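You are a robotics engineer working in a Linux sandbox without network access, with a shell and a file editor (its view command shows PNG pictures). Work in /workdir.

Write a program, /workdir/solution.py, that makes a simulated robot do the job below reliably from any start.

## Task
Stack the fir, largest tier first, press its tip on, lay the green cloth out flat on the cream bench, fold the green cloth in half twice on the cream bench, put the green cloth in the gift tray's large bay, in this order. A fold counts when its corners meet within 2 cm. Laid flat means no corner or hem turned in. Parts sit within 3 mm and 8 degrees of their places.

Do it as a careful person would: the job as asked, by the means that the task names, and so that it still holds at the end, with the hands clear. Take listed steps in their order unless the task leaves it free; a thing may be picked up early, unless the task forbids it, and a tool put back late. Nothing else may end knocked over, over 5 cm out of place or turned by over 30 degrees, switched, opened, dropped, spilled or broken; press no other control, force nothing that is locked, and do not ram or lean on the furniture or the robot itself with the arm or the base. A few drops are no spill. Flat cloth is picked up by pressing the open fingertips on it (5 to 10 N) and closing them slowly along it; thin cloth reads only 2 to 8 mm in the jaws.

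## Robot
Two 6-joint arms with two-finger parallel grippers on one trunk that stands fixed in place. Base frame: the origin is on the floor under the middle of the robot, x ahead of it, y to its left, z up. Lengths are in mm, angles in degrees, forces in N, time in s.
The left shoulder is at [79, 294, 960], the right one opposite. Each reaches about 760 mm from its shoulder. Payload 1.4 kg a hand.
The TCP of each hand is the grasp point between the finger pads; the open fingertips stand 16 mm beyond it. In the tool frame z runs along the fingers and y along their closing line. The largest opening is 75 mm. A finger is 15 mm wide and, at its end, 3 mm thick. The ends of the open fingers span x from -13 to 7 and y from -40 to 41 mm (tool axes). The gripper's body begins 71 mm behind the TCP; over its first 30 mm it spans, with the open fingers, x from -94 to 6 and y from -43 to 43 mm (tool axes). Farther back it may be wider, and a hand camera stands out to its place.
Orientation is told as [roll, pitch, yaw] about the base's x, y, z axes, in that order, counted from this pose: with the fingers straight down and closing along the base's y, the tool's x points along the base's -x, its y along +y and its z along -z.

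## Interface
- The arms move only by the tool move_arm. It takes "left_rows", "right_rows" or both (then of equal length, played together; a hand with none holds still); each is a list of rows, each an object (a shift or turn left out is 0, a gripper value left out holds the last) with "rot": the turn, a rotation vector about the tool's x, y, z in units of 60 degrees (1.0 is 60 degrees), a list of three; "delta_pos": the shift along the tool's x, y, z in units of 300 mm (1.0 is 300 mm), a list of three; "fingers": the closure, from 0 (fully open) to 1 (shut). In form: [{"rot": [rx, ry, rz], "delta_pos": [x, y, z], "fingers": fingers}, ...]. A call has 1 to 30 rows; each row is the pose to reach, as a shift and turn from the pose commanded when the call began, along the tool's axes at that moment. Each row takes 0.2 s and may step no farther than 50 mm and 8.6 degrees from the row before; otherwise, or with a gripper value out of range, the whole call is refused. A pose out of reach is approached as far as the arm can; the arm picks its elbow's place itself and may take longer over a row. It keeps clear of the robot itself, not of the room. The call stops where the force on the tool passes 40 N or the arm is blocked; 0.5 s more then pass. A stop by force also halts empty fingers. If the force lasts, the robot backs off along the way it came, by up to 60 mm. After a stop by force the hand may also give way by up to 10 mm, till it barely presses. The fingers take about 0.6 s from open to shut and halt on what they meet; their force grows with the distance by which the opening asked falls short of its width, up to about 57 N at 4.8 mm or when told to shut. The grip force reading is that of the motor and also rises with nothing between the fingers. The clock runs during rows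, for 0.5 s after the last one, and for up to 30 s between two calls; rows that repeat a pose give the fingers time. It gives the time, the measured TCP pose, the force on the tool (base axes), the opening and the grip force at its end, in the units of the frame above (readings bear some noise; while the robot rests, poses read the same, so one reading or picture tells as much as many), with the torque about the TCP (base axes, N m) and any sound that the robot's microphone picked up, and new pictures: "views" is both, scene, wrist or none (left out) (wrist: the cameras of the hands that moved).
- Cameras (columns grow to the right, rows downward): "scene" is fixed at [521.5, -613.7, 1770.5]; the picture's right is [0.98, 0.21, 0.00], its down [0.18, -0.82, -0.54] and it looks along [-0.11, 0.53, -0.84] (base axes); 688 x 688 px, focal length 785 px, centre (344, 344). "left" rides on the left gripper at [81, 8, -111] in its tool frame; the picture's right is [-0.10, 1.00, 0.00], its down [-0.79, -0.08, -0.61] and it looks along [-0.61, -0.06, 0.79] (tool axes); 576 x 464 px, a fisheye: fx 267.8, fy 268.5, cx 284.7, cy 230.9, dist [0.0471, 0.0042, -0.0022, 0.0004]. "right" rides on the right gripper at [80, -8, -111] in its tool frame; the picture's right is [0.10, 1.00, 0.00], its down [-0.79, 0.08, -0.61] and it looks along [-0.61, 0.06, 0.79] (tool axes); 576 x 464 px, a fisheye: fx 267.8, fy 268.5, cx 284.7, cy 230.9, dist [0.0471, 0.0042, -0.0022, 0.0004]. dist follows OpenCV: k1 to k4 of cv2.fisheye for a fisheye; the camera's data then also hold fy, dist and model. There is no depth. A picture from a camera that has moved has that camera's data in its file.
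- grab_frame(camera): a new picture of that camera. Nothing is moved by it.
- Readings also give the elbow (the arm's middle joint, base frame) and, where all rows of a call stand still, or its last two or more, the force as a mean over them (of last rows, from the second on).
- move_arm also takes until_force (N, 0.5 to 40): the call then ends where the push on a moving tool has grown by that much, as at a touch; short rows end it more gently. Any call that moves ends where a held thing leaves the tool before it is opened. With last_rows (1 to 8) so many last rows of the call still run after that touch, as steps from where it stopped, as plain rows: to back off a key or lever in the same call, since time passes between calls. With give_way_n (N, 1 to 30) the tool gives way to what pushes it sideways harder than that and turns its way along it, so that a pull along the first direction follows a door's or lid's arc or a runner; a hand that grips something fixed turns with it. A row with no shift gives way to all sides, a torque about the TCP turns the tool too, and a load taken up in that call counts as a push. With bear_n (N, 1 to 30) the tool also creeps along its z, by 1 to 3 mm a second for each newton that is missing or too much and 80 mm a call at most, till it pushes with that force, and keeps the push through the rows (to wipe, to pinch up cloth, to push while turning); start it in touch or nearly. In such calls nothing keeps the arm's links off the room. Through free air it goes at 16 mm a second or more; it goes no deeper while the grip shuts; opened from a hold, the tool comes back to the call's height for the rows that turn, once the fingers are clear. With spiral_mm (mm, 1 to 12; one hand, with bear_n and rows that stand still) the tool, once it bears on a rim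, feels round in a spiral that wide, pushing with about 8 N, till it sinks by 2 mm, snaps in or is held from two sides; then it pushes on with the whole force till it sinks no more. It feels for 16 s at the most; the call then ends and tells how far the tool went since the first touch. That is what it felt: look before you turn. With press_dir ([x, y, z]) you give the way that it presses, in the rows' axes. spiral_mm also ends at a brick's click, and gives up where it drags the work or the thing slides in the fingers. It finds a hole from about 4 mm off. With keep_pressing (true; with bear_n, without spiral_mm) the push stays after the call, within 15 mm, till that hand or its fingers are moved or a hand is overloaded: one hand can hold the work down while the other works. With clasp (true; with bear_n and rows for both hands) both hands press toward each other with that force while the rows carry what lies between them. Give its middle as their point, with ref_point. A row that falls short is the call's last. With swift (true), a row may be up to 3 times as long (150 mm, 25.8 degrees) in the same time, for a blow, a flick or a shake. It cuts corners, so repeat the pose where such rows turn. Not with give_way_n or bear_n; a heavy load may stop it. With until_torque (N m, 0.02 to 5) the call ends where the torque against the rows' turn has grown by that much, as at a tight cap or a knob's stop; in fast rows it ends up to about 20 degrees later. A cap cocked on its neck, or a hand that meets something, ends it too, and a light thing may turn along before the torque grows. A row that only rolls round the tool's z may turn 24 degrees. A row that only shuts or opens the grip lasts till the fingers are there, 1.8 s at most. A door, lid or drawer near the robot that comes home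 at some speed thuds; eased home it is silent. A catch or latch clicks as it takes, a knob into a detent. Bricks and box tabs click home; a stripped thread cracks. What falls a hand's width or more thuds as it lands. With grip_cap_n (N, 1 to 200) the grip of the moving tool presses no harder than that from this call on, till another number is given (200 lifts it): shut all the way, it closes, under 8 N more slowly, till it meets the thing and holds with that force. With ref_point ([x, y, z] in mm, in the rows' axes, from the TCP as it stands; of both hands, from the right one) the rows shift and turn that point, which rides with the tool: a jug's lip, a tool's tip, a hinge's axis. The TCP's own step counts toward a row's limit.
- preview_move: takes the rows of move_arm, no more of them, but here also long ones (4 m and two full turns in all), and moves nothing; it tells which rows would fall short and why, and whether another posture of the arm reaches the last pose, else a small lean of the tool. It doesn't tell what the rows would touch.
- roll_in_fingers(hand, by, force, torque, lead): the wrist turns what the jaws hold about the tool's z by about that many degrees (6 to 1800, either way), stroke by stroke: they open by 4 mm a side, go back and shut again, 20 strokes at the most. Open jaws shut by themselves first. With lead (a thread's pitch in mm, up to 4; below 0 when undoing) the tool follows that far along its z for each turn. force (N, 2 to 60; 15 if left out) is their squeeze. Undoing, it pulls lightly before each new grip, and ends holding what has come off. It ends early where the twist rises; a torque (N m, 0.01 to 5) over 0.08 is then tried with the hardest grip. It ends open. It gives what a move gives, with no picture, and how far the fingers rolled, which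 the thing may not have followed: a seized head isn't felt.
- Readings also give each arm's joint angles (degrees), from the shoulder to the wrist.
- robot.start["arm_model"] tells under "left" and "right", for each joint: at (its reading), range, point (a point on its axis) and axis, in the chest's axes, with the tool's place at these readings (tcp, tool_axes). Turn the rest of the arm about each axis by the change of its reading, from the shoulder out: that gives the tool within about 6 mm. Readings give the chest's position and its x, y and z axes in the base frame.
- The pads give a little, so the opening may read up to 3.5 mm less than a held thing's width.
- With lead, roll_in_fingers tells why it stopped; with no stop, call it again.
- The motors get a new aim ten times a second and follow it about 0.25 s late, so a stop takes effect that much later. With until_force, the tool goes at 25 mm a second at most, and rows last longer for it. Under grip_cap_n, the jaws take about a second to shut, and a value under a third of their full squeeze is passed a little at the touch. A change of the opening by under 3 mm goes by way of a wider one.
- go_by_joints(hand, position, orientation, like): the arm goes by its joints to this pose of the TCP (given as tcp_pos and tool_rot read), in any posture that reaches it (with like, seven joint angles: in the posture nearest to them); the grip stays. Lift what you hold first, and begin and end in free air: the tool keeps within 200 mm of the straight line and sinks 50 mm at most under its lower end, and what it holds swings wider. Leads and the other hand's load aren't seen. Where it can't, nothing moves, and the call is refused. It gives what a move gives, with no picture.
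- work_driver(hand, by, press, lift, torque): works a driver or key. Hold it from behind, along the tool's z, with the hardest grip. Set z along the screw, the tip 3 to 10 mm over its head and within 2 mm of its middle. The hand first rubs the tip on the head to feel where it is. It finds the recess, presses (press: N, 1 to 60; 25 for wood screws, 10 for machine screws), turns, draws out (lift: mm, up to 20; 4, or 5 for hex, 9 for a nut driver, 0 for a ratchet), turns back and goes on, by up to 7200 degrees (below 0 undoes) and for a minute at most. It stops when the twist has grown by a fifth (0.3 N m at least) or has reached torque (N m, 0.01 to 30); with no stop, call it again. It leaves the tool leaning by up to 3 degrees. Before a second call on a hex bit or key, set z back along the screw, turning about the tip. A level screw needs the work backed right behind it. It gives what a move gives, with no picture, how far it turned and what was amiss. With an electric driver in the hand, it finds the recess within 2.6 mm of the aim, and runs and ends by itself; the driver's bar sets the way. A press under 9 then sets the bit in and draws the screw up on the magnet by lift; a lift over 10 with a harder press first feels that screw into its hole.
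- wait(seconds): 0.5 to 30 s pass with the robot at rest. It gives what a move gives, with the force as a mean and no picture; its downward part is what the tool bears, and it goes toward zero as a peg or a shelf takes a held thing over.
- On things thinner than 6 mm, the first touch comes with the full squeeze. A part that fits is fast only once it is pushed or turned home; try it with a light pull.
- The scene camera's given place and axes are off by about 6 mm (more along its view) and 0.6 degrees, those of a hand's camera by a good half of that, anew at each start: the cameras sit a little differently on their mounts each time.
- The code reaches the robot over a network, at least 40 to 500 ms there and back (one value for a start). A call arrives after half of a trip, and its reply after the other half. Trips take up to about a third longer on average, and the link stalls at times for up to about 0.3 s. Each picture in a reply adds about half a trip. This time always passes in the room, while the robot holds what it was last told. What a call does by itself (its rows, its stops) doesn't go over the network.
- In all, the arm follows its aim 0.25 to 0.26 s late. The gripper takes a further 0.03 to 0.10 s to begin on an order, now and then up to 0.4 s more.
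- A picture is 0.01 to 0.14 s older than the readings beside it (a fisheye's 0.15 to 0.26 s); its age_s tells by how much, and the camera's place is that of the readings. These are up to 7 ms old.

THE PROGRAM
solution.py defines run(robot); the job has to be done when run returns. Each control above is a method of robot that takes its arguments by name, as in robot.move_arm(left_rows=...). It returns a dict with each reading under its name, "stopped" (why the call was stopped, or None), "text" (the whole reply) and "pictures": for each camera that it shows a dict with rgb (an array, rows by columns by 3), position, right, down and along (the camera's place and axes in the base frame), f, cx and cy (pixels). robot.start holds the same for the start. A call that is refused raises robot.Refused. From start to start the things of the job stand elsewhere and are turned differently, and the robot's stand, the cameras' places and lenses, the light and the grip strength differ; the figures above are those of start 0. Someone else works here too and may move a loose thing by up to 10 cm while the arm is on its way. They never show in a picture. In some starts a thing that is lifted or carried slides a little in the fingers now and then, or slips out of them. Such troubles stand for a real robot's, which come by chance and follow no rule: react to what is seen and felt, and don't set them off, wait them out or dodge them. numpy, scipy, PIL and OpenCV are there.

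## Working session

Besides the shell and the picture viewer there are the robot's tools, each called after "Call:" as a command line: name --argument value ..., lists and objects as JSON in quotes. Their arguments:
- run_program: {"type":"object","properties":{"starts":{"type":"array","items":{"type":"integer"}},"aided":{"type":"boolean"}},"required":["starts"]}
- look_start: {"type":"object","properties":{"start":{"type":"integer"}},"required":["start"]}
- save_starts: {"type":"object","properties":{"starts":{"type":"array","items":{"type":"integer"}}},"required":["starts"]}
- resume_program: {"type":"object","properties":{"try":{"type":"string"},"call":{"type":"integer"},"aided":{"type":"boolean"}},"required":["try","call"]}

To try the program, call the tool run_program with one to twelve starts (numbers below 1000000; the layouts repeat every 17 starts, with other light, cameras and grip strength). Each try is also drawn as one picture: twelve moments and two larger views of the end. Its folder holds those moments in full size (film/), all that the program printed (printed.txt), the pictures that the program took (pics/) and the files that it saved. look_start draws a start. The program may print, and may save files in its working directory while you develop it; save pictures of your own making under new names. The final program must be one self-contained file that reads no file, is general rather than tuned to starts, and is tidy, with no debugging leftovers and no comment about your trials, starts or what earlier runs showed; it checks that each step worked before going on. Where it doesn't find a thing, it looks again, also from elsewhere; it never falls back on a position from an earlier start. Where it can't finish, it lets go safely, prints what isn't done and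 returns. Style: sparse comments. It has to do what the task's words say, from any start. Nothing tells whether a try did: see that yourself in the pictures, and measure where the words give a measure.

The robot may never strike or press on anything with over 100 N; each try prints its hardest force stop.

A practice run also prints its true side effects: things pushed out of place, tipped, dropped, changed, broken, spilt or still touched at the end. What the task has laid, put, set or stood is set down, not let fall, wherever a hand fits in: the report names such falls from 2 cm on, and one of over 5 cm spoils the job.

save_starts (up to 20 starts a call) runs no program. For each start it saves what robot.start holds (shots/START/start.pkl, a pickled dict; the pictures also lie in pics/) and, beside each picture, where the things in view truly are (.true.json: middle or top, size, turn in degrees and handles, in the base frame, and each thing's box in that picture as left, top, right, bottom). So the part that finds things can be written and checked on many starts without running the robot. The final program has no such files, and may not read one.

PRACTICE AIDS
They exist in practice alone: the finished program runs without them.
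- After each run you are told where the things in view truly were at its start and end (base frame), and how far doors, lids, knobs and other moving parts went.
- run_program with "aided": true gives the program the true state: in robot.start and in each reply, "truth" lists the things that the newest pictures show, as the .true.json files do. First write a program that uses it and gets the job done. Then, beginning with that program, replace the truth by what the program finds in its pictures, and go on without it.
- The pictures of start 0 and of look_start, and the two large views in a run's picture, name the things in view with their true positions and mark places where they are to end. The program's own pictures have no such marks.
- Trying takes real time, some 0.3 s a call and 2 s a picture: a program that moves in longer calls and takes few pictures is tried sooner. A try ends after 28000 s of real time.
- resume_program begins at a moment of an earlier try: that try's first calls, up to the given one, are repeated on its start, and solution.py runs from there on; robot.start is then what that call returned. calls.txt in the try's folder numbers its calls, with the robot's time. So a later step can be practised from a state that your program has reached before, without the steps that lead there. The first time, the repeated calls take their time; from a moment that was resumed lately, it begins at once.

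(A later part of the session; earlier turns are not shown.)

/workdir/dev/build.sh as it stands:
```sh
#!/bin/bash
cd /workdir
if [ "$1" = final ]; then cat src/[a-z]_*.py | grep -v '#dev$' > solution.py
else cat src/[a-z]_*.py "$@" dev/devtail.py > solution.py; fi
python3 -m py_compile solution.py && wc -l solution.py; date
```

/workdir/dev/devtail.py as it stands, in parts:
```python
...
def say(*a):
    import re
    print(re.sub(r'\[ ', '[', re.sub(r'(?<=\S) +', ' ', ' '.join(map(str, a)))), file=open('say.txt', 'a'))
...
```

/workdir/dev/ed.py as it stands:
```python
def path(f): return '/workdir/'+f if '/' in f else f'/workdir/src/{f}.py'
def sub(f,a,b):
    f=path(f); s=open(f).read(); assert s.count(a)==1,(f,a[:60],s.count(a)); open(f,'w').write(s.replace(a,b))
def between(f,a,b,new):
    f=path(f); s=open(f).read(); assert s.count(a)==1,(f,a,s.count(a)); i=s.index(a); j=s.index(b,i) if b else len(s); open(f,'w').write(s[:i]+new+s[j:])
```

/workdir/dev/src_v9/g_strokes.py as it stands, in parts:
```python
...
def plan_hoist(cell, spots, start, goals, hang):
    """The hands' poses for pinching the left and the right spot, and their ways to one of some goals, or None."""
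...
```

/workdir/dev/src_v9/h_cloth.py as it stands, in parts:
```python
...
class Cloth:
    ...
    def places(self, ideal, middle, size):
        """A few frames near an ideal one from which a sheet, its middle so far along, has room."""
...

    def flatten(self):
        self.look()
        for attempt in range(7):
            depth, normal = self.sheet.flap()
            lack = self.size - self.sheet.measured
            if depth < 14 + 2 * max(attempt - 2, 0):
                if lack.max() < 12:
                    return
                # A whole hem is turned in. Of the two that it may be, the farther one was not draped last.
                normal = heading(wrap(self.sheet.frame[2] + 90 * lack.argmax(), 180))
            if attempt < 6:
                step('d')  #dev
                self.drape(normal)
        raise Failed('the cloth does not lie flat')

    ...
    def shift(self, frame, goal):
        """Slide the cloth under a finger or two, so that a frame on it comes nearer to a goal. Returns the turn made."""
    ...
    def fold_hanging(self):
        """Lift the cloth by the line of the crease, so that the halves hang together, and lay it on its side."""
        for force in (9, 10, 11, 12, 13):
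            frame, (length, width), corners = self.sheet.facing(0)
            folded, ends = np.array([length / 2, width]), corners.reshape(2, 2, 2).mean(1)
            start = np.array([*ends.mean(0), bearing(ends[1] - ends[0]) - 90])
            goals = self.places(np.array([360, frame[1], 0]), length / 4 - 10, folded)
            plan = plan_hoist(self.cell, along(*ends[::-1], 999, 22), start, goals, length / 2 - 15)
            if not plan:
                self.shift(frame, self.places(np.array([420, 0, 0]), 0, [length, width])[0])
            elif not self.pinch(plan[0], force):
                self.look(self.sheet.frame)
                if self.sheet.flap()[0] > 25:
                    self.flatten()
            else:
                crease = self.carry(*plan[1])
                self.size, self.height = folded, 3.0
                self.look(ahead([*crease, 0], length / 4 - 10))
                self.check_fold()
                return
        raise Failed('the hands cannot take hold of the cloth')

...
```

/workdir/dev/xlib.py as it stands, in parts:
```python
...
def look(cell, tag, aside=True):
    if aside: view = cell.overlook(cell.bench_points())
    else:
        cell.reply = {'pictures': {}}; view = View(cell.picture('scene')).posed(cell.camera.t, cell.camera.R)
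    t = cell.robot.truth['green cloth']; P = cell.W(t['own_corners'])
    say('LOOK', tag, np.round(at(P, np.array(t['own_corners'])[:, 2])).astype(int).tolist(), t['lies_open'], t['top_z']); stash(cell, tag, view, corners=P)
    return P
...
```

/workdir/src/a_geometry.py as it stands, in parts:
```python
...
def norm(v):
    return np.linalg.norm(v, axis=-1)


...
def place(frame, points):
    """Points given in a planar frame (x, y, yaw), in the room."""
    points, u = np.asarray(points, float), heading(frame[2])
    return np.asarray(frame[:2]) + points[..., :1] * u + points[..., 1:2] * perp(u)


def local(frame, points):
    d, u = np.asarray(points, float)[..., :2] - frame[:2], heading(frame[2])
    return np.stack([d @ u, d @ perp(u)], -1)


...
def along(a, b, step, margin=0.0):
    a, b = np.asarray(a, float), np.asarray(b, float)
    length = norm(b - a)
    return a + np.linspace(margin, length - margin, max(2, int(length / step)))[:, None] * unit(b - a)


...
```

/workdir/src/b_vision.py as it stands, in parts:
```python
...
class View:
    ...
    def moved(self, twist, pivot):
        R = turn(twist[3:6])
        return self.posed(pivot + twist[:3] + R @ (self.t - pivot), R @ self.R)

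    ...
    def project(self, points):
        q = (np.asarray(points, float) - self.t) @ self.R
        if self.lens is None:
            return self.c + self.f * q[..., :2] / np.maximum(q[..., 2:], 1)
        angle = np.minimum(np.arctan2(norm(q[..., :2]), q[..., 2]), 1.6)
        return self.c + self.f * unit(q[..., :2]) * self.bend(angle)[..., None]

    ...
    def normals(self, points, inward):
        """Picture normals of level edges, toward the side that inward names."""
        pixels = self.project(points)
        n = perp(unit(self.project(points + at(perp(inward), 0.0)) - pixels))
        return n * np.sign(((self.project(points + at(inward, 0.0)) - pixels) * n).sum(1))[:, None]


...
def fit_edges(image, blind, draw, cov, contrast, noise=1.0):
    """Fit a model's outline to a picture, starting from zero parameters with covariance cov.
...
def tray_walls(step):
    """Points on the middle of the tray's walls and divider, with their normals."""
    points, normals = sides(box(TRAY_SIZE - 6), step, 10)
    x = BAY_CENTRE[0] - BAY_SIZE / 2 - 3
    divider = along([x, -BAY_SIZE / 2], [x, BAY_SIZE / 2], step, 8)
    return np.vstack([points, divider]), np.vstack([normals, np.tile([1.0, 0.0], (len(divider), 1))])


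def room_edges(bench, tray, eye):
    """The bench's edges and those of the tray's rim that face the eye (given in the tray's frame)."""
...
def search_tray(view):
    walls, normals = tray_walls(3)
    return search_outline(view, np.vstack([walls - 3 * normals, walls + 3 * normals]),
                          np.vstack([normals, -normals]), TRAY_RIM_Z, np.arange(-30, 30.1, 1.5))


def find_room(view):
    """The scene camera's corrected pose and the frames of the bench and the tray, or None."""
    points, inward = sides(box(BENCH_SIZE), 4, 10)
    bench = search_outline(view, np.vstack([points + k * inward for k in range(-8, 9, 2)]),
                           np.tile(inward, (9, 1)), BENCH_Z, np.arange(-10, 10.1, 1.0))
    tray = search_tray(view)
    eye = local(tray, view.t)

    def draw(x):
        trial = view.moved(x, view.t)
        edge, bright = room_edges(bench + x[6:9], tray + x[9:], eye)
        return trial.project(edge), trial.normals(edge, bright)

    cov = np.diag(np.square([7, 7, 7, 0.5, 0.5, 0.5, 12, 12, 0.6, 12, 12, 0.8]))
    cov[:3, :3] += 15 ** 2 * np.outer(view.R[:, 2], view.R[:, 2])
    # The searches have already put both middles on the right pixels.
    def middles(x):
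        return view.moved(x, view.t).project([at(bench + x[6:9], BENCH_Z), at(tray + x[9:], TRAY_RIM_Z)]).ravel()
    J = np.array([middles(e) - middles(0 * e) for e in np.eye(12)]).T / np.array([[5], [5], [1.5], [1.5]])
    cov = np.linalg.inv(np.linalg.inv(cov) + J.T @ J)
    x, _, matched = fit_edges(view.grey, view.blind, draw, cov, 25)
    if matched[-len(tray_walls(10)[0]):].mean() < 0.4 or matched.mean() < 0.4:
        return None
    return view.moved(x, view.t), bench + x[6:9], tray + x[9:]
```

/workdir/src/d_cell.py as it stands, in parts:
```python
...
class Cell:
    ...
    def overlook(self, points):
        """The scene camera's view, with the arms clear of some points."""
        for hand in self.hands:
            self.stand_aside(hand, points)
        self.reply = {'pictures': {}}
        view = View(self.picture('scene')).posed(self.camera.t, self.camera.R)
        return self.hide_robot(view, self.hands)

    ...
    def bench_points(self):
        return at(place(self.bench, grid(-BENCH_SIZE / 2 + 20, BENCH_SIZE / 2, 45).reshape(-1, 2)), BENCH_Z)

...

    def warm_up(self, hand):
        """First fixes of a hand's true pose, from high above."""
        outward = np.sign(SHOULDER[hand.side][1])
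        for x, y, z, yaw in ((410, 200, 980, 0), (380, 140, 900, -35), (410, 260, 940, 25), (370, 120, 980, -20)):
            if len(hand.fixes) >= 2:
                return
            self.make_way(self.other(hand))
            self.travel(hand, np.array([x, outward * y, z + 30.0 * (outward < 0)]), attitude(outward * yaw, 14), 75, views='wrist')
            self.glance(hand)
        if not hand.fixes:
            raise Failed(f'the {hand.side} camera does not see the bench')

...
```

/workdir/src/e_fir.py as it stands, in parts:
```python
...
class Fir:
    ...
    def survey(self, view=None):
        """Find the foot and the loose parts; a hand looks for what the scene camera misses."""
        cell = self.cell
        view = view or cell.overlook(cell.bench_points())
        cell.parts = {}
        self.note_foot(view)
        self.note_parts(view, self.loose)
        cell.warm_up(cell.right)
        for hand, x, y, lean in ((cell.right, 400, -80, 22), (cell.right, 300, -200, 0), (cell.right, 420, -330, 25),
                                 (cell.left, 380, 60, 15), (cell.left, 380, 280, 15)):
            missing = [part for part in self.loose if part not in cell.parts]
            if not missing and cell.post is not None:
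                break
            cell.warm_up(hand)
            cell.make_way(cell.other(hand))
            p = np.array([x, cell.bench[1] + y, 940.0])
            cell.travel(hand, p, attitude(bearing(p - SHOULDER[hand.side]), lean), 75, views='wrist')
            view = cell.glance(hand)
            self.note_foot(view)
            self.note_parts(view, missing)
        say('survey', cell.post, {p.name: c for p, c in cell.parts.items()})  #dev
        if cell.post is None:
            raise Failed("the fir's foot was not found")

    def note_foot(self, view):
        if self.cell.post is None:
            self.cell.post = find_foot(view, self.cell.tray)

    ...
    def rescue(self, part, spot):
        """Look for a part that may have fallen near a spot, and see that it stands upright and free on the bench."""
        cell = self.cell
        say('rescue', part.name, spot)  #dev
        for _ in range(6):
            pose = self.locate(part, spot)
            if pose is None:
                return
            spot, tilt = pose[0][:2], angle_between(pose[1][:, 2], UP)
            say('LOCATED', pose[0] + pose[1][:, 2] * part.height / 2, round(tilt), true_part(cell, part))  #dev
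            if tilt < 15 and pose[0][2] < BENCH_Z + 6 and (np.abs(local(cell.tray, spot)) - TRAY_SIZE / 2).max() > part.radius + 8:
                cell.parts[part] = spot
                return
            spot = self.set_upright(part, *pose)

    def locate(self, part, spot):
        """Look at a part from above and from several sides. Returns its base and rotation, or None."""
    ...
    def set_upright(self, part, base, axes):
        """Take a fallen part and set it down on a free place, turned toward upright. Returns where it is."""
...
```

```bash
cd /workdir; for s in 23 43; do echo == $s; grep -n "DROP\|LOCATED\|grip \|righting\|FIRFAIL" runs/036_start$s/say.txt | tail -12; done; sed -n '/DROP smallest/,$p' runs/036_start23/say.txt | grep -v "glance\|fallen" | cut -c1-170 | head -40; for s in 42 45 49 50 51 52; do echo == $s $(grep -h "DROP\|LOCATED\|righting" runs/036_start$s/say.txt | sed 's/LOCATED.*\] \([0-9]*\) (arr.*/L\1/; s/DROP \([a-z]*\).*/|\1/; s/ *righting /r/' | tr '\n' ' '); done
```

```text
== 23
143:DROP smallest tier 8 9 [304.2 -315. 896. ]
157:LOCATED [292.6 -297.8 757.5] 140 (array([294.1, -298.2, 756. ]), 135)
158:   grip right -16.2 [295.8 -299.4 759.4] [27. 29.1 154.4] 32.0
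179:LOCATED [303.3 -328.9 756.6] 63 (array([315.1, -283.2, 756. ]), 135)
180:FIRFAIL the fallen smallest tier is out of reach
== 43
81:   grip right -8.3 [307.7 27.3 746.6] [0.9 32. -35.2] 58.0
88:   righting 93 56.1
110:LOCATED [348.4 -36.9 748.3] 2 (array([348.6, -38.2, 748. ]), 0)
279:DROP tip 9 10 [339.1 -205.5 896.6]
293:LOCATED [335. -196.8 764.6] 48 (array([335.5, -197.2, 765. ]), 47)
294:   grip right 2.6 [331.7 -206.1 751.1] [-14. 10.7 48.2] 26.0
314:LOCATED [343.8 -198.6 763.1] 63 (array([344.5, -199.2, 763. ]), 62)
315:   grip right 0.7 [337.4 -207.5 756.2] [-20.3 17. 35.5] 26.0
336:LOCATED [345.7 -199.4 762.8] 64 (array([346.5, -199.2, 763. ]), 61)
337:   grip left -1.3 [339.4 -212.5 753.5] [32.2 -33.5 -153.6] 26.0
357:LOCATED [343.4 -231.1 750.1] 140 (array([342.5, -227.2, 754. ]), 116)
358:FIRFAIL the fallen tip is out of reach
DROP smallest tier 8 9 [304.2 -315. 896. ]
  . 89 r t 152.4 n 11 [300.9 -316.3 890.6] e [0.7 -0.1 -1.2] F [2. 0.3 -0.2] w 43.5 {'heard': 'thud'}
rescue smallest tier [300.9 -316.3]
  . 90 r t 155.2 n 10 [299. -252. 909.2] e [-0.7 0.5 -2.3] F [1.5 0.9 0.4] w 74.5 
  . 91 r t 161.2 n 26 [294.9 -183.2 834. ] e [-0.2 -0.1 -0.9] F [0.1 0.5 0.7] w 74.5 
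  . 92 r t 163.9 n 9 [256.6 -251. 859.1] e [-0.5 1.4 -1. ] F [0.5 0.1 0.1] w 74.5 
  . 93 r t 171.1 n 26 [199.8 -412.4 900.6] e [-0.7 1.4 0.6] F [0.1 -0.3 0.6] w 74.5 
  . 94 r t 173.2 n 6 [245.2 -437.7 900.1] e [-0.7 1.7 0.1] F [-1. 0.6 -0.3] w 74.5 
LOCATED [292.6 -297.8 757.5] 140 (array([294.1, -298.2, 756. ]), 135)
   grip right -16.2 [295.8 -299.4 759.4] [27. 29.1 154.4] 32.0
  . 95 r t 179.2 n 18 [304.6 -285.9 810.2] e [-0.2 1.5 0.8] F [0. -0.3 -0.1] w 41.5 
  . 96 r t 181.8 n 9 [296.9 -298.5 761.1] e [1.2 1. 1.7] F [-0.8 1.3 2.1] w 41.5 
  . 97 r t 182.8 n 2 [295.5 -298.9 758.4] e [0.8 1.5 0.7] F [0.3 1.7 1.1] w 41.5 
  . 98 r t 184.4 n 3 [302.9 -305.6 772.8] e [8.8 -4.7 15. ] F [-0.6 2.4 6.8] w 0.0 
  . 99 r t 185.2 n 8 [304.4 -306.6 775.7] e [0. 0. 0.] F [0.3 0.7 1.3] w 0.0 stopped in row 1 (right hand): the held thing left the tool; the commanded pose is now the me
   RESTATE
  . 100 r t 186.1 n 0 [304.2 -306.5 775.2] e [-0.2 0.1 -0.5] F [-0.1 -0.9 1.2] w 0.0 
  . 101 r t 191.4 n 21 [291.8 -234.9 911. ] e [-0.2 0.3 -0.5] F [0.3 -0.5 0.7] w 75.0 
  . 102 r t 198.0 n 28 [312.5 -268.6 860. ] e [0.2 0.3 -0. ] F [-1.3 -0.4 -0.2] w 75.0 
  . 103 r t 200.8 n 9 [223. -203.1 899.2] e [0.1 0.2 -0.9] F [1.2 0.8 0.8] w 75.0 
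   route lack -2.2
  . 104 r t 208.3 n 27 [197.3 -432.8 899.5] e [0.9 -1.2 -0.5] F [0.4 -0.2 0.2] w 75.0 
  . 105 r t 210.4 n 6 [238.5 -464. 898.2] e [0.4 -1.3 -1.8] F [-0.8 0.5 -0.2] w 75.0 
LOCATED [303.3 -328.9 756.6] 63 (array([315.1, -283.2, 756. ]), 135)
  . 106 r t 215.6 n 13 [254.7 -390.7 984.7] e [-0.1 0.2 -0.4] F [-0.2 -0.6 -0.5] w 75.0 
cpu 22.271059819999998
== 42
== 45 |middle L179 r95 43.6 L178 r103 42.5 L92 r24 42.2 L2 |small L137 r50 37.1 L2 |tip L5
== 49 L3 |largest L179 r92 56.8 L2 L1 |middle L5 |small L6 r0 37.1 L2 |tip L118 r34 24.3 L4
== 50 |largest L3 |large L2 |middle L98 r21 43.3 L3 |small L5 |tip L2 r0 24.1 L1
== 51 |small L160 r84 36.1 L179 r94 36.6 L2 |tip L57 r0 23.3 L1 L1
== 52 |large L2 r0 48.6 L3
```

```bash
cd /workdir/dev; python3 - <<'E'
from ed import *
sub('b_vision','''def find_room(view):''','''def find_tray(view, bench):
    """The tray's frame in a view whose pose is known, or None."""
    tray = search_tray(view)
    eye, count = local(tray, view.t), len(tray_walls(10)[0])

    def draw(x):
        edge, bright = (values[-count:] for values in room_edges(bench, tray + x, eye))
        return view.project(edge), view.normals(edge, bright)

    x, _, matched = fit_edges(view.grey, view.blind, draw, np.diag([9.0, 9.0, 0.6]), 25)
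    return tray + x if matched.mean() > 0.4 else None


def find_room(view):''')
sub('d_cell','''    def warm_up(self, hand):''','''    def note_tray(self, view):
        """Follow the tray, and the fir in it, if the scene camera shows that it has been moved."""
        tray = find_tray(view, self.bench)
        say('   tray', None if tray is None else tray - self.tray)  #dev
        if tray is not None and norm((tray - self.tray) * [1, 1, 3]) > 4:
            self.post = None if self.post is None else place(tray, local(self.tray, self.post))
            self.tray = tray

    def warm_up(self, hand):''')
sub('e_fir','''        cell.parts = {}
        self.note_foot(view)''','''        cell.parts = {}
        cell.note_tray(view)
        self.note_foot(view)''')
sub('e_fir','''            spot = self.set_upright(part, *pose)
''','''            spot = self.set_upright(part, *pose)
            cell.note_tray(cell.overlook(cell.bench_points()))
''')
sub('h_cloth','''    def flatten(self):
        self.look()
''','''    def flatten(self):
        self.cell.note_tray(self.cell.overlook(self.cell.bench_points()))
        self.look()
''')
sub('h_cloth','''            plan = plan_hoist(self.cell, along(*ends[::-1], 999, 22), start, goals, length / 2 - 15)
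            if not plan:
                self.shift(frame, self.places(np.array([420, 0, 0]), 0, [length, width])[0])
''','''            plan = length < width and plan_hoist(self.cell, along(*ends[::-1], 999, 22), start, goals, length / 2 - 15)
            if not plan:
                goal = self.places(np.array([420, 0, 0]), 0, sorted(self.size))[0]
                self.shift(frame, goal + [0, 0, np.copysign(90, frame[2]) * (length > width)])
''')
E
cd ..; dev/build.sh dev/xlib.py; cp -r src dev/src_v10
```

```text
2268 solution.py
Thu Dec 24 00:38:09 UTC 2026
```

Call:
run_program --starts '[53,54,55,57,58,59,60,61,62,63,64,65]' --aided true

```text
start 53: the program ran to its end; ended at 582 s after 288 calls; force stops 0; side effects: none; picture: runs/037_start53/film.png
truly, at the start (base frame, mm): largest fir tier middle [478.0, -87.0, 748.0], turned 127.0 degrees; large fir tier middle [691.0, -71.0, 748.0], turned -129.0 degrees; middle fir tier middle [393.0, -137.0, 748.0], turned 168.0 degrees; small fir tier middle [556.0, -177.0, 748.0], turned -100.0 degrees; smallest fir tier middle [566.0, -78.0, 748.0], turned 65.0 degrees; fir tip middle [331.0, -121.0, 755.0], turned -26.0 degrees; green cloth middle [519.0, 178.0, 742.0], its own corners [[338.0, 290.0, 741.0], [597.0, 162.0, 742.0], [717.0, 88.0, 741.0], [563.0, 213.0, 741.0]], 65% lying open; cream bench top [557.0, -45.0, 740.0], turned -90.0 degrees; gift tray's large bay top [532.0, -340.0, 745.0], turned -90.0 degrees; fir tree foot middle [367.0, -290.0, 809.0], turned -90.0 degrees; gift tray middle [482.0, -340.0, 755.0], turned -90.0 degrees
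truly, at the end (base frame, mm): largest fir tier middle [368.0, -289.0, 787.0], turned 60.0 degrees; large fir tier middle [368.0, -289.0, 804.0], turned 165.0 degrees; middle fir tier middle [368.0, -289.0, 821.0], turned -115.0 degrees; small fir tier middle [368.0, -289.0, 838.0], turned -152.0 degrees; smallest fir tier middle [368.0, -289.0, 855.0], turned -15.0 degrees; fir tip middle [368.0, -289.0, 880.0], turned -44.0 degrees; green cloth middle [542.0, -331.0, 748.0], its own corners [[469.0, -242.0, 746.0], [466.0, -245.0, 746.0], [467.0, -245.0, 747.0], [466.0, -253.0, 748.0]], 27% lying open; cream bench top [557.0, -45.0, 740.0], turned -90.0 degrees; gift tray's large bay top [532.0, -340.0, 745.0], turned -90.0 degrees; fir tree foot middle [368.0, -289.0, 809.0], turned -90.0 degrees; gift tray middle [482.0, -340.0, 755.0], turned -90.0 degrees

start 54: the program ran to its end; ended at 462 s after 233 calls; force stops 0; side effects: none; picture: runs/037_start54/film.png
truly, at the start (base frame, mm): largest fir tier middle [432.0, -137.0, 748.0], turned -89.0 degrees; large fir tier middle [564.0, -148.0, 748.0], turned -126.0 degrees; middle fir tier middle [327.0, -132.0, 748.0], turned 52.0 degrees; small fir tier middle [583.0, -225.0, 748.0], turned -55.0 degrees; smallest fir tier middle [685.0, -131.0, 748.0], turned 111.0 degrees; fir tip middle [463.0, -201.0, 755.0], turned -3.0 degrees; green cloth middle [538.0, 130.0, 742.0], its own corners [[334.0, 189.0, 741.0], [617.0, 135.0, 742.0], [753.0, 97.0, 741.0], [573.0, 173.0, 741.0]], 65% lying open; cream bench top [557.0, -95.0, 740.0], turned -90.0 degrees; gift tray's large bay top [532.0, -390.0, 745.0], turned -90.0 degrees; fir tree foot middle [367.0, -340.0,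 809.0], turned -90.0 degrees; gift tray middle [482.0, -390.0, 755.0], turned -90.0 degrees
truly, at the end (base frame, mm): largest fir tier middle [367.0, -339.0, 787.0], turned -120.0 degrees; large fir tier middle [367.0, -339.0, 804.0], turned 166.0 degrees; middle fir tier middle [367.0, -339.0, 821.0], turned 32.0 degrees; small fir tier middle [367.0, -340.0, 838.0], turned -110.0 degrees; smallest fir tier middle [367.0, -340.0, 855.0], turned 44.0 degrees; fir tip middle [367.0, -340.0, 880.0], turned -24.0 degrees; green cloth middle [420.0, 201.0, 740.0], its own corners [[489.0, 8.0, 741.0], [494.0, 12.0, 741.0], [487.0, 379.0, 716.0], [483.0, 375.0, 720.0]], 51% lying open; cream bench top [557.0, -95.0, 740.0], turned -90.0 degrees; gift tray's large bay top [532.0, -390.0, 745.0], turned -90.0 degrees; fir tree foot middle [367.0, -340.0, 809.0], turned -90.0 degrees; gift tray middle [482.0, -390.0, 755.0], turned -90.0 degrees
Stopped, since the cloth cannot be taken at the edge. Not done: fold it again, put it in the large bay.

start 55: the program ran to its end; ended at 551 s after 263 calls; force stops 0; side effects: none; picture: runs/037_start55/film.png
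truly, at the start (base frame, mm): largest fir tier middle [334.0, -164.0, 748.0], turned -70.0 degrees; large fir tier middle [597.0, -58.0, 748.0], turned 154.0 degrees; middle fir tier middle [245.0, -145.0, 748.0], turned 63.0 degrees; small fir tier middle [486.0, -80.0, 748.0], turned 93.0 degrees; smallest fir tier middle [414.0, -61.0, 748.0], turned -105.0 degrees; fir tip middle [256.0, -76.0, 755.0], turned 159.0 degrees; green cloth middle [432.0, 202.0, 742.0], its own corners [[277.0, 347.0, 741.0], [506.0, 171.0, 742.0], [609.0, 76.0, 741.0], [483.0, 227.0, 741.0]], 65% lying open; cream bench top [457.0, -45.0, 740.0], turned -90.0 degrees; gift tray's large bay top [432.0, -340.0, 745.0], turned -90.0 degrees; fir tree foot middle [267.0, -290.0, 809.0], turned -90.0 degrees; gift tray middle [382.0, -340.0, 755.0], turned -90.0 degrees
truly, at the end (base frame, mm): largest fir tier middle [266.0, -292.0, 787.0], turned -86.0 degrees; large fir tier middle [266.0, -292.0, 804.0], turned 94.0 degrees; middle fir tier middle [266.0, -292.0, 821.0], turned 25.0 degrees; small fir tier middle [266.0, -291.0, 838.0], turned 5.0 degrees; smallest fir tier middle [266.0, -292.0, 855.0], turned -169.0 degrees; fir tip middle [266.0, -292.0, 879.0], turned 116.0 degrees; green cloth middle [445.0, -339.0, 749.0], its own corners [[371.0, -250.0, 746.0], [369.0, -253.0, 746.0], [370.0, -251.0, 749.0], [375.0, -260.0, 750.0]], 27% lying open; cream bench top [457.0, -45.0, 740.0], turned -90.0 degrees; gift tray's large bay top [432.0, -340.0, 745.0], turned -90.0 degrees; fir tree foot middle [266.0, -291.0, 809.0], turned -90.0 degrees; gift tray middle [382.0, -340.0, 755.0], turned -90.0 degrees

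start 57: the program ran to its end; ended at 639 s after 271 calls; force stops 0; side effects: none; picture: runs/037_start57/film.png
truly, at the start (base frame, mm): largest fir tier middle [322.0, -98.0, 748.0], turned 154.0 degrees; large fir tier middle [421.0, -122.0, 748.0], turned -50.0 degrees; middle fir tier middle [262.0, -177.0, 748.0], turned -172.0 degrees; small fir tier middle [394.0, -227.0, 748.0], turned 60.0 degrees; smallest fir tier middle [479.0, -220.0, 748.0], turned 55.0 degrees; fir tip middle [537.0, -111.0, 755.0], turned -38.0 degrees; green cloth middle [386.0, 126.0, 742.0], its own corners [[197.0, 222.0, 741.0], [466.0, 116.0, 742.0], [591.0, 53.0, 741.0], [427.0, 164.0, 741.0]], 65% lying open; cream bench top [457.0, -95.0, 740.0], turned -90.0 degrees; gift tray's large bay top [432.0, -390.0, 745.0], turned -90.0 degrees; fir tree foot middle [267.0, -340.0, 809.0], turned -90.0 degrees; gift tray middle [382.0, -390.0, 755.0], turned -90.0 degrees
truly, at the end (base frame, mm): largest fir tier middle [267.0, -341.0, 787.0], turned 106.0 degrees; large fir tier middle [267.0, -341.0, 804.0], turned -107.0 degrees; middle fir tier middle [267.0, -341.0, 821.0], turned 146.0 degrees; small fir tier middle [267.0, -341.0, 838.0], turned 37.0 degrees; smallest fir tier middle [267.0, -341.0, 855.0], turned -7.0 degrees; fir tip middle [267.0, -341.0, 880.0], turned -119.0 degrees; green cloth middle [448.0, -401.0, 748.0], its own corners [[378.0, -307.0, 746.0], [375.0, -309.0, 746.0], [376.0, -314.0, 747.0], [375.0, -320.0, 751.0]], 27% lying open; cream bench top [457.0, -95.0, 740.0], turned -90.0 degrees; gift tray's large bay top [432.0, -390.0, 745.0], turned -90.0 degrees; fir tree foot middle [267.0, -341.0, 809.0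], turned -90.0 degrees; gift tray middle [382.0, -390.0, 755.0], turned -90.0 degrees

start 58: the program ran to its end; ended at 77 s after 38 calls; force stops 0; side effects: none; picture: runs/037_start58/film.png
truly, at the start (base frame, mm): largest fir tier middle [641.0, -30.0, 748.0], turned -56.0 degrees; large fir tier middle [544.0, 17.0, 748.0], turned 99.0 degrees; middle fir tier middle [354.0, -75.0, 748.0], turned 154.0 degrees; small fir tier middle [446.0, 55.0, 748.0], turned 50.0 degrees; smallest fir tier middle [513.0, -57.0, 748.0], turned 66.0 degrees; fir tip middle [325.0, 54.0, 755.0], turned -18.0 degrees; green cloth middle [519.0, 316.0, 742.0], its own corners [[353.0, 448.0, 741.0], [595.0, 290.0, 742.0], [705.0, 203.0, 741.0], [567.0, 345.0, 741.0]], 65% lying open; cream bench top [557.0, 55.0, 740.0], turned -90.0 degrees; gift tray's large bay top [532.0, -240.0, 745.0], turned -90.0 degrees; fir tree foot middle [367.0, -190.0, 809.0], turned -90.0 degrees; gift tray middle [482.0, -240.0, 755.0], turned -90.0 degrees
truly, at the end (base frame, mm): largest fir tier middle [687.0, -33.0, 748.0], turned -71.0 degrees; large fir tier middle [544.0, 17.0, 748.0], turned 99.0 degrees; middle fir tier middle [354.0, -75.0, 748.0], turned 154.0 degrees; small fir tier middle [446.0, 55.0, 748.0], turned 50.0 degrees; smallest fir tier middle [513.0, -57.0, 748.0], turned 66.0 degrees; fir tip middle [325.0, 54.0, 755.0], turned -18.0 degrees; green cloth middle [519.0, 316.0, 742.0], its own corners [[353.0, 448.0, 741.0], [595.0, 290.0, 742.0], [705.0, 203.0, 741.0], [567.0, 345.0, 741.0]], 65% lying open; cream bench top [557.0, 55.0, 740.0], turned -90.0 degrees; gift tray's large bay top [532.0, -240.0, 745.0], turned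 -90.0 degrees; fir tree foot middle [367.0, -190.0, 809.0], turned -90.0 degrees; gift tray middle [482.0, -240.0, 755.0], turned -90.0 degrees
Stopped, since the largest tier is not on the fir. Not done: stack the fir and press its tip on, lay the cloth flat, fold it once, fold it again, put it in the large bay.

start 59: the program ran to its end; ended at 543 s after 242 calls; force stops 0; side effects: none; picture: runs/037_start59/film.png
truly, at the start (base frame, mm): largest fir tier middle [301.0, -116.0, 748.0], turned -109.0 degrees; large fir tier middle [508.0, -49.0, 748.0], turned 95.0 degrees; middle fir tier middle [414.0, -72.0, 748.0], turned 128.0 degrees; small fir tier middle [339.0, 7.0, 748.0], turned 163.0 degrees; smallest fir tier middle [234.0, -13.0, 748.0], turned -100.0 degrees; fir tip middle [421.0, -3.0, 755.0], turned -134.0 degrees; green cloth middle [438.0, 216.0, 742.0], its own corners [[271.0, 347.0, 741.0], [514.0, 191.0, 742.0], [626.0, 105.0, 741.0], [486.0, 245.0, 741.0]], 65% lying open; cream bench top [457.0, 5.0, 740.0], turned -90.0 degrees; gift tray's large bay top [432.0, -290.0, 745.0], turned -90.0 degrees; fir tree foot middle [267.0, -240.0, 809.0], turned -90.0 degrees; gift tray middle [382.0, -290.0, 755.0], turned -90.0 degrees
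truly, at the end (base frame, mm): largest fir tier middle [267.0, -241.0, 787.0], turned -120.0 degrees; large fir tier middle [267.0, -241.0, 804.0], turned -119.0 degrees; middle fir tier middle [267.0, -240.0, 821.0], turned 110.0 degrees; small fir tier middle [267.0, -240.0, 838.0], turned 110.0 degrees; smallest fir tier middle [267.0, -240.0, 855.0], turned -54.0 degrees; fir tip middle [267.0, -240.0, 880.0], turned 161.0 degrees; green cloth middle [445.0, -290.0, 749.0], its own corners [[370.0, -202.0, 746.0], [366.0, -204.0, 746.0], [370.0, -203.0, 748.0], [372.0, -214.0, 749.0]], 27% lying open; cream bench top [457.0, 5.0, 740.0], turned -90.0 degrees; gift tray's large bay top [432.0, -290.0, 745.0], turned -90.0 degrees; fir tree foot middle [267.0, -241.0, 809.0], turned -90.0 degrees; gift tray middle [382.0, -290.0, 755.0], turned -90.0 degrees

start 60: the program ran to its end; ended at 584 s after 271 calls; force stops 0; side effects: none; picture: runs/037_start60/film.png
truly, at the start (base frame, mm): largest fir tier middle [274.0, -114.0, 748.0], turned -19.0 degrees; large fir tier middle [567.0, -85.0, 748.0], turned 95.0 degrees; middle fir tier middle [229.0, 69.0, 748.0], turned -93.0 degrees; small fir tier middle [452.0, -54.0, 748.0], turned 97.0 degrees; smallest fir tier middle [372.0, -100.0, 748.0], turned 77.0 degrees; fir tip middle [452.0, 3.0, 755.0], turned 105.0 degrees; green cloth middle [462.0, 218.0, 742.0], its own corners [[297.0, 351.0, 741.0], [538.0, 192.0, 742.0], [648.0, 104.0, 741.0], [511.0, 246.0, 741.0]], 65% lying open; cream bench top [507.0, 5.0, 740.0], turned -90.0 degrees; gift tray's large bay top [482.0, -290.0, 745.0], turned -90.0 degrees; fir tree foot middle [317.0, -240.0, 809.0], turned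 -90.0 degrees; gift tray middle [432.0, -290.0, 755.0], turned -90.0 degrees
truly, at the end (base frame, mm): largest fir tier middle [317.0, -238.0, 787.0], turned -40.0 degrees; large fir tier middle [317.0, -238.0, 804.0], turned 37.0 degrees; middle fir tier middle [317.0, -238.0, 821.0], turned -27.0 degrees; small fir tier middle [317.0, -238.0, 838.0], turned -152.0 degrees; smallest fir tier middle [317.0, -238.0, 855.0], turned 58.0 degrees; fir tip middle [317.0, -238.0, 880.0], turned 42.0 degrees; green cloth middle [494.0, -296.0, 749.0], its own corners [[424.0, -203.0, 746.0], [422.0, -206.0, 746.0], [425.0, -205.0, 748.0], [424.0, -214.0, 749.0]], 27% lying open; cream bench top [507.0, 5.0, 740.0], turned -90.0 degrees; gift tray's large bay top [482.0, -290.0, 745.0], turned -90.0 degrees; fir tree foot middle [317.0, -238.0, 809.0], turned -90.0 degrees; gift tray middle [432.0, -290.0, 755.0], turned -90.0 degrees

start 61: the program ran to its end; ended at 607 s after 278 calls; force stops 0; side effects: none; picture: runs/037_start61/film.png
truly, at the start (base frame, mm): largest fir tier middle [305.0, -36.0, 748.0], turned -11.0 degrees; large fir tier middle [604.0, 63.0, 748.0], turned 107.0 degrees; middle fir tier middle [206.0, 28.0, 748.0], turned -92.0 degrees; small fir tier middle [394.0, 55.0, 748.0], turned -117.0 degrees; smallest fir tier middle [381.0, -61.0, 748.0], turned 118.0 degrees; fir tip middle [279.0, 42.0, 755.0], turned 130.0 degrees; green cloth middle [427.0, 270.0, 742.0], its own corners [[229.0, 348.0, 741.0], [507.0, 268.0, 742.0], [638.0, 217.0, 741.0], [465.0, 310.0, 741.0]], 65% lying open; cream bench top [457.0, 55.0, 740.0], turned -90.0 degrees; gift tray's large bay top [432.0, -240.0, 745.0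], turned -90.0 degrees; fir tree foot middle [267.0, -190.0, 809.0], turned -90.0 degrees; gift tray middle [382.0, -240.0, 755.0], turned -90.0 degrees
truly, at the end (base frame, mm): largest fir tier middle [268.0, -191.0, 787.0], turned -50.0 degrees; large fir tier middle [268.0, -191.0, 804.0], turned 33.0 degrees; middle fir tier middle [268.0, -191.0, 821.0], turned -21.0 degrees; small fir tier middle [268.0, -191.0, 838.0], turned 174.0 degrees; smallest fir tier middle [268.0, -191.0, 855.0], turned 92.0 degrees; fir tip middle [268.0, -191.0, 881.0], turned 98.0 degrees; green cloth middle [443.0, -243.0, 748.0], its own corners [[370.0, -151.0, 746.0], [368.0, -156.0, 746.0], [371.0, -156.0, 748.0], [367.0, -165.0, 749.0]], 27% lying open; cream bench top [457.0, 55.0, 740.0], turned -90.0 degrees; gift tray's large bay top [432.0, -240.0, 745.0], turned -90.0 degrees; fir tree foot middle [267.0, -191.0, 809.0], turned -90.0 degrees; gift tray middle [382.0, -240.0, 755.0], turned -90.0 degrees

start 62: the program ran to its end; ended at 679 s after 295 calls; force stops 0; side effects: none; picture: runs/037_start62/film.png
truly, at the start (base frame, mm): largest fir tier middle [266.0, -36.0, 748.0], turned 132.0 degrees; large fir tier middle [360.0, -103.0, 748.0], turned -87.0 degrees; middle fir tier middle [615.0, -72.0, 748.0], turned 130.0 degrees; small fir tier middle [507.0, -109.0, 748.0], turned -55.0 degrees; smallest fir tier middle [513.0, -31.0, 748.0], turned 56.0 degrees; fir tip middle [370.0, -17.0, 755.0], turned 168.0 degrees; green cloth middle [514.0, 241.0, 742.0], its own corners [[328.0, 344.0, 741.0], [593.0, 229.0, 742.0], [717.0, 161.0, 741.0], [556.0, 278.0, 741.0]], 65% lying open; cream bench top [507.0,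 5.0, 740.0], turned -90.0 degrees; gift tray's large bay top [482.0, -290.0, 745.0], turned -90.0 degrees; fir tree foot middle [317.0, -240.0, 809.0], turned -90.0 degrees; gift tray middle [432.0, -290.0, 755.0], turned -90.0 degrees
truly, at the end (base frame, mm): largest fir tier middle [318.0, -241.0, 787.0], turned 94.0 degrees; large fir tier middle [318.0, -241.0, 804.0], turned -107.0 degrees; middle fir tier middle [317.0, -241.0, 821.0], turned 9.0 degrees; small fir tier middle [317.0, -241.0, 838.0], turned -125.0 degrees; smallest fir tier middle [317.0, -241.0, 855.0], turned -20.0 degrees; fir tip middle [317.0, -240.0, 881.0], turned 110.0 degrees; green cloth middle [494.0, -286.0, 748.0], its own corners [[423.0, -196.0, 746.0], [419.0, -197.0, 746.0], [425.0, -196.0, 749.0], [424.0, -202.0, 749.0]], 27% lying open; cream bench top [507.0, 5.0, 740.0], turned -90.0 degrees; gift tray's large bay top [482.0, -290.0, 745.0], turned -90.0 degrees; fir tree foot middle [317.0, -241.0, 809.0], turned -90.0 degrees; gift tray middle [432.0, -290.0, 755.0], turned -90.0 degrees

start 63: the program ran to its end; ended at 633 s after 262 calls; force stops 0; side effects: none; picture: runs/037_start63/film.png
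truly, at the start (base frame, mm): largest fir tier middle [412.0, -43.0, 748.0], turned 80.0 degrees; large fir tier middle [508.0, -81.0, 748.0], turned 107.0 degrees; middle fir tier middle [310.0, -87.0, 748.0], turned -36.0 degrees; small fir tier middle [646.0, -115.0, 748.0], turned -69.0 degrees; smallest fir tier middle [495.0, 1.0, 748.0], turned 158.0 degrees; fir tip middle [341.0, -5.0, 755.0], turned 101.0 degrees; green cloth middle [459.0, 219.0, 742.0], its own corners [[281.0, 335.0, 741.0], [537.0, 201.0, 742.0], [656.0, 125.0, 741.0], [504.0, 253.0, 741.0]], 65% lying open; cream bench top [507.0, 5.0, 740.0], turned -90.0 degrees; gift tray's large bay top [482.0, -290.0, 745.0], turned -90.0 degrees; fir tree foot middle [317.0, -240.0, 809.0], turned -90.0 degrees; gift tray middle [432.0, -290.0, 755.0], turned -90.0 degrees
truly, at the end (base frame, mm): largest fir tier middle [318.0, -239.0, 787.0], turned -3.0 degrees; large fir tier middle [317.0, -240.0, 804.0], turned 45.0 degrees; middle fir tier middle [317.0, -239.0, 821.0], turned -95.0 degrees; small fir tier middle [318.0, -239.0, 838.0], turned -130.0 degrees; smallest fir tier middle [318.0, -240.0, 855.0], turned 77.0 degrees; fir tip middle [317.0, -240.0, 879.0], turned 45.0 degrees; green cloth middle [492.0, -288.0, 749.0], its own corners [[418.0, -199.0, 746.0], [415.0, -202.0, 746.0], [417.0, -201.0, 748.0], [418.0, -210.0, 749.0]], 27% lying open; cream bench top [507.0, 5.0, 740.0], turned -90.0 degrees; gift tray's large bay top [482.0, -290.0, 745.0], turned -90.0 degrees; fir tree foot middle [317.0, -240.0, 809.0], turned -90.0 degrees; gift tray middle [432.0, -290.0, 755.0], turned -90.0 degrees

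start 64: the program ran to its end; ended at 572 s after 244 calls; force stops 0; side effects: none; picture: runs/037_start64/film.png
truly, at the start (base frame, mm): largest fir tier middle [333.0, -121.0, 748.0], turned -88.0 degrees; large fir tier middle [541.0, -78.0, 748.0], turned 85.0 degrees; middle fir tier middle [263.0, -8.0, 748.0], turned -1.0 degrees; small fir tier middle [352.0, -41.0, 748.0], turned 48.0 degrees; smallest fir tier middle [480.0, 8.0, 748.0], turned 116.0 degrees; fir tip middle [393.0, -120.0, 755.0], turned 9.0 degrees; green cloth middle [378.0, 235.0, 742.0], its own corners [[210.0, 365.0, 741.0], [454.0, 210.0, 742.0], [566.0, 125.0, 741.0], [426.0, 264.0, 741.0]], 65% lying open; cream bench top [457.0, 5.0, 740.0], turned -90.0 degrees; gift tray's large bay top [432.0, -290.0, 745.0], turned -90.0 degrees; fir tree foot middle [267.0, -240.0, 809.0], turned -90.0 degrees; gift tray middle [382.0, -290.0, 755.0], turned -90.0 degrees
truly, at the end (base frame, mm): largest fir tier middle [268.0, -241.0, 787.0], turned -160.0 degrees; large fir tier middle [268.0, -241.0, 804.0], turned 20.0 degrees; middle fir tier middle [268.0, -240.0, 821.0], turned -40.0 degrees; small fir tier middle [268.0, -240.0, 838.0], turned 2.0 degrees; smallest fir tier middle [268.0, -240.0, 855.0], turned 34.0 degrees; fir tip middle [268.0, -240.0, 880.0], turned -1.0 degrees; green cloth middle [445.0, -290.0, 748.0], its own corners [[372.0, -198.0, 746.0], [369.0, -201.0, 746.0], [377.0, -201.0, 748.0], [373.0, -209.0, 749.0]], 27% lying open; cream bench top [457.0, 5.0, 740.0], turned -90.0 degrees; gift tray's large bay top [432.0, -290.0, 745.0], turned -90.0 degrees; fir tree foot middle [268.0, -240.0, 809.0], turned -90.0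 degrees; gift tray middle [382.0, -290.0, 755.0], turned -90.0 degrees

start 65: the program ran to its end; ended at 571 s after 274 calls; force stops 0; side effects: none; picture: runs/037_start65/film.png
truly, at the start (base frame, mm): largest fir tier middle [437.0, -62.0, 748.0], turned 166.0 degrees; large fir tier middle [665.0, -67.0, 748.0], turned 126.0 degrees; middle fir tier middle [244.0, -120.0, 748.0], turned 87.0 degrees; small fir tier middle [312.0, -40.0, 748.0], turned 161.0 degrees; smallest fir tier middle [513.0, -63.0, 748.0], turned 153.0 degrees; fir tip middle [573.0, -62.0, 755.0], turned -71.0 degrees; green cloth middle [457.0, 208.0, 742.0], its own corners [[320.0, 371.0, 741.0], [526.0, 168.0, 742.0], [617.0, 61.0, 741.0], [509.0, 228.0, 741.0]], 64% lying open; cream bench top [507.0, 5.0, 740.0], turned -90.0 degrees; gift tray's large bay top [482.0, -290.0, 745.0], turned -90.0 degrees; fir tree foot middle [317.0, -240.0, 809.0], turned -90.0 degrees; gift tray middle [432.0, -290.0, 755.0], turned -90.0 degrees
truly, at the end (base frame, mm): largest fir tier middle [317.0, -239.0, 787.0], turned 107.0 degrees; large fir tier middle [317.0, -239.0, 804.0], turned 78.0 degrees; middle fir tier middle [317.0, -239.0, 821.0], turned 77.0 degrees; small fir tier middle [317.0, -239.0, 838.0], turned 127.0 degrees; smallest fir tier middle [317.0, -239.0, 855.0], turned 89.0 degrees; fir tip middle [317.0, -239.0, 880.0], turned -132.0 degrees; green cloth middle [494.0, -288.0, 749.0], its own corners [[419.0, -200.0, 746.0], [417.0, -202.0, 746.0], [421.0, -200.0, 748.0], [425.0, -207.0, 749.0]], 27% lying open; cream bench top [507.0, 5.0, 740.0], turned -90.0 degrees; gift tray's large bay top [482.0, -290.0, 745.0],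 turned -90.0 degrees; fir tree foot middle [317.0, -240.0, 809.0], turned -90.0 degrees; gift tray middle [432.0, -290.0, 755.0], turned -90.0 degrees
```

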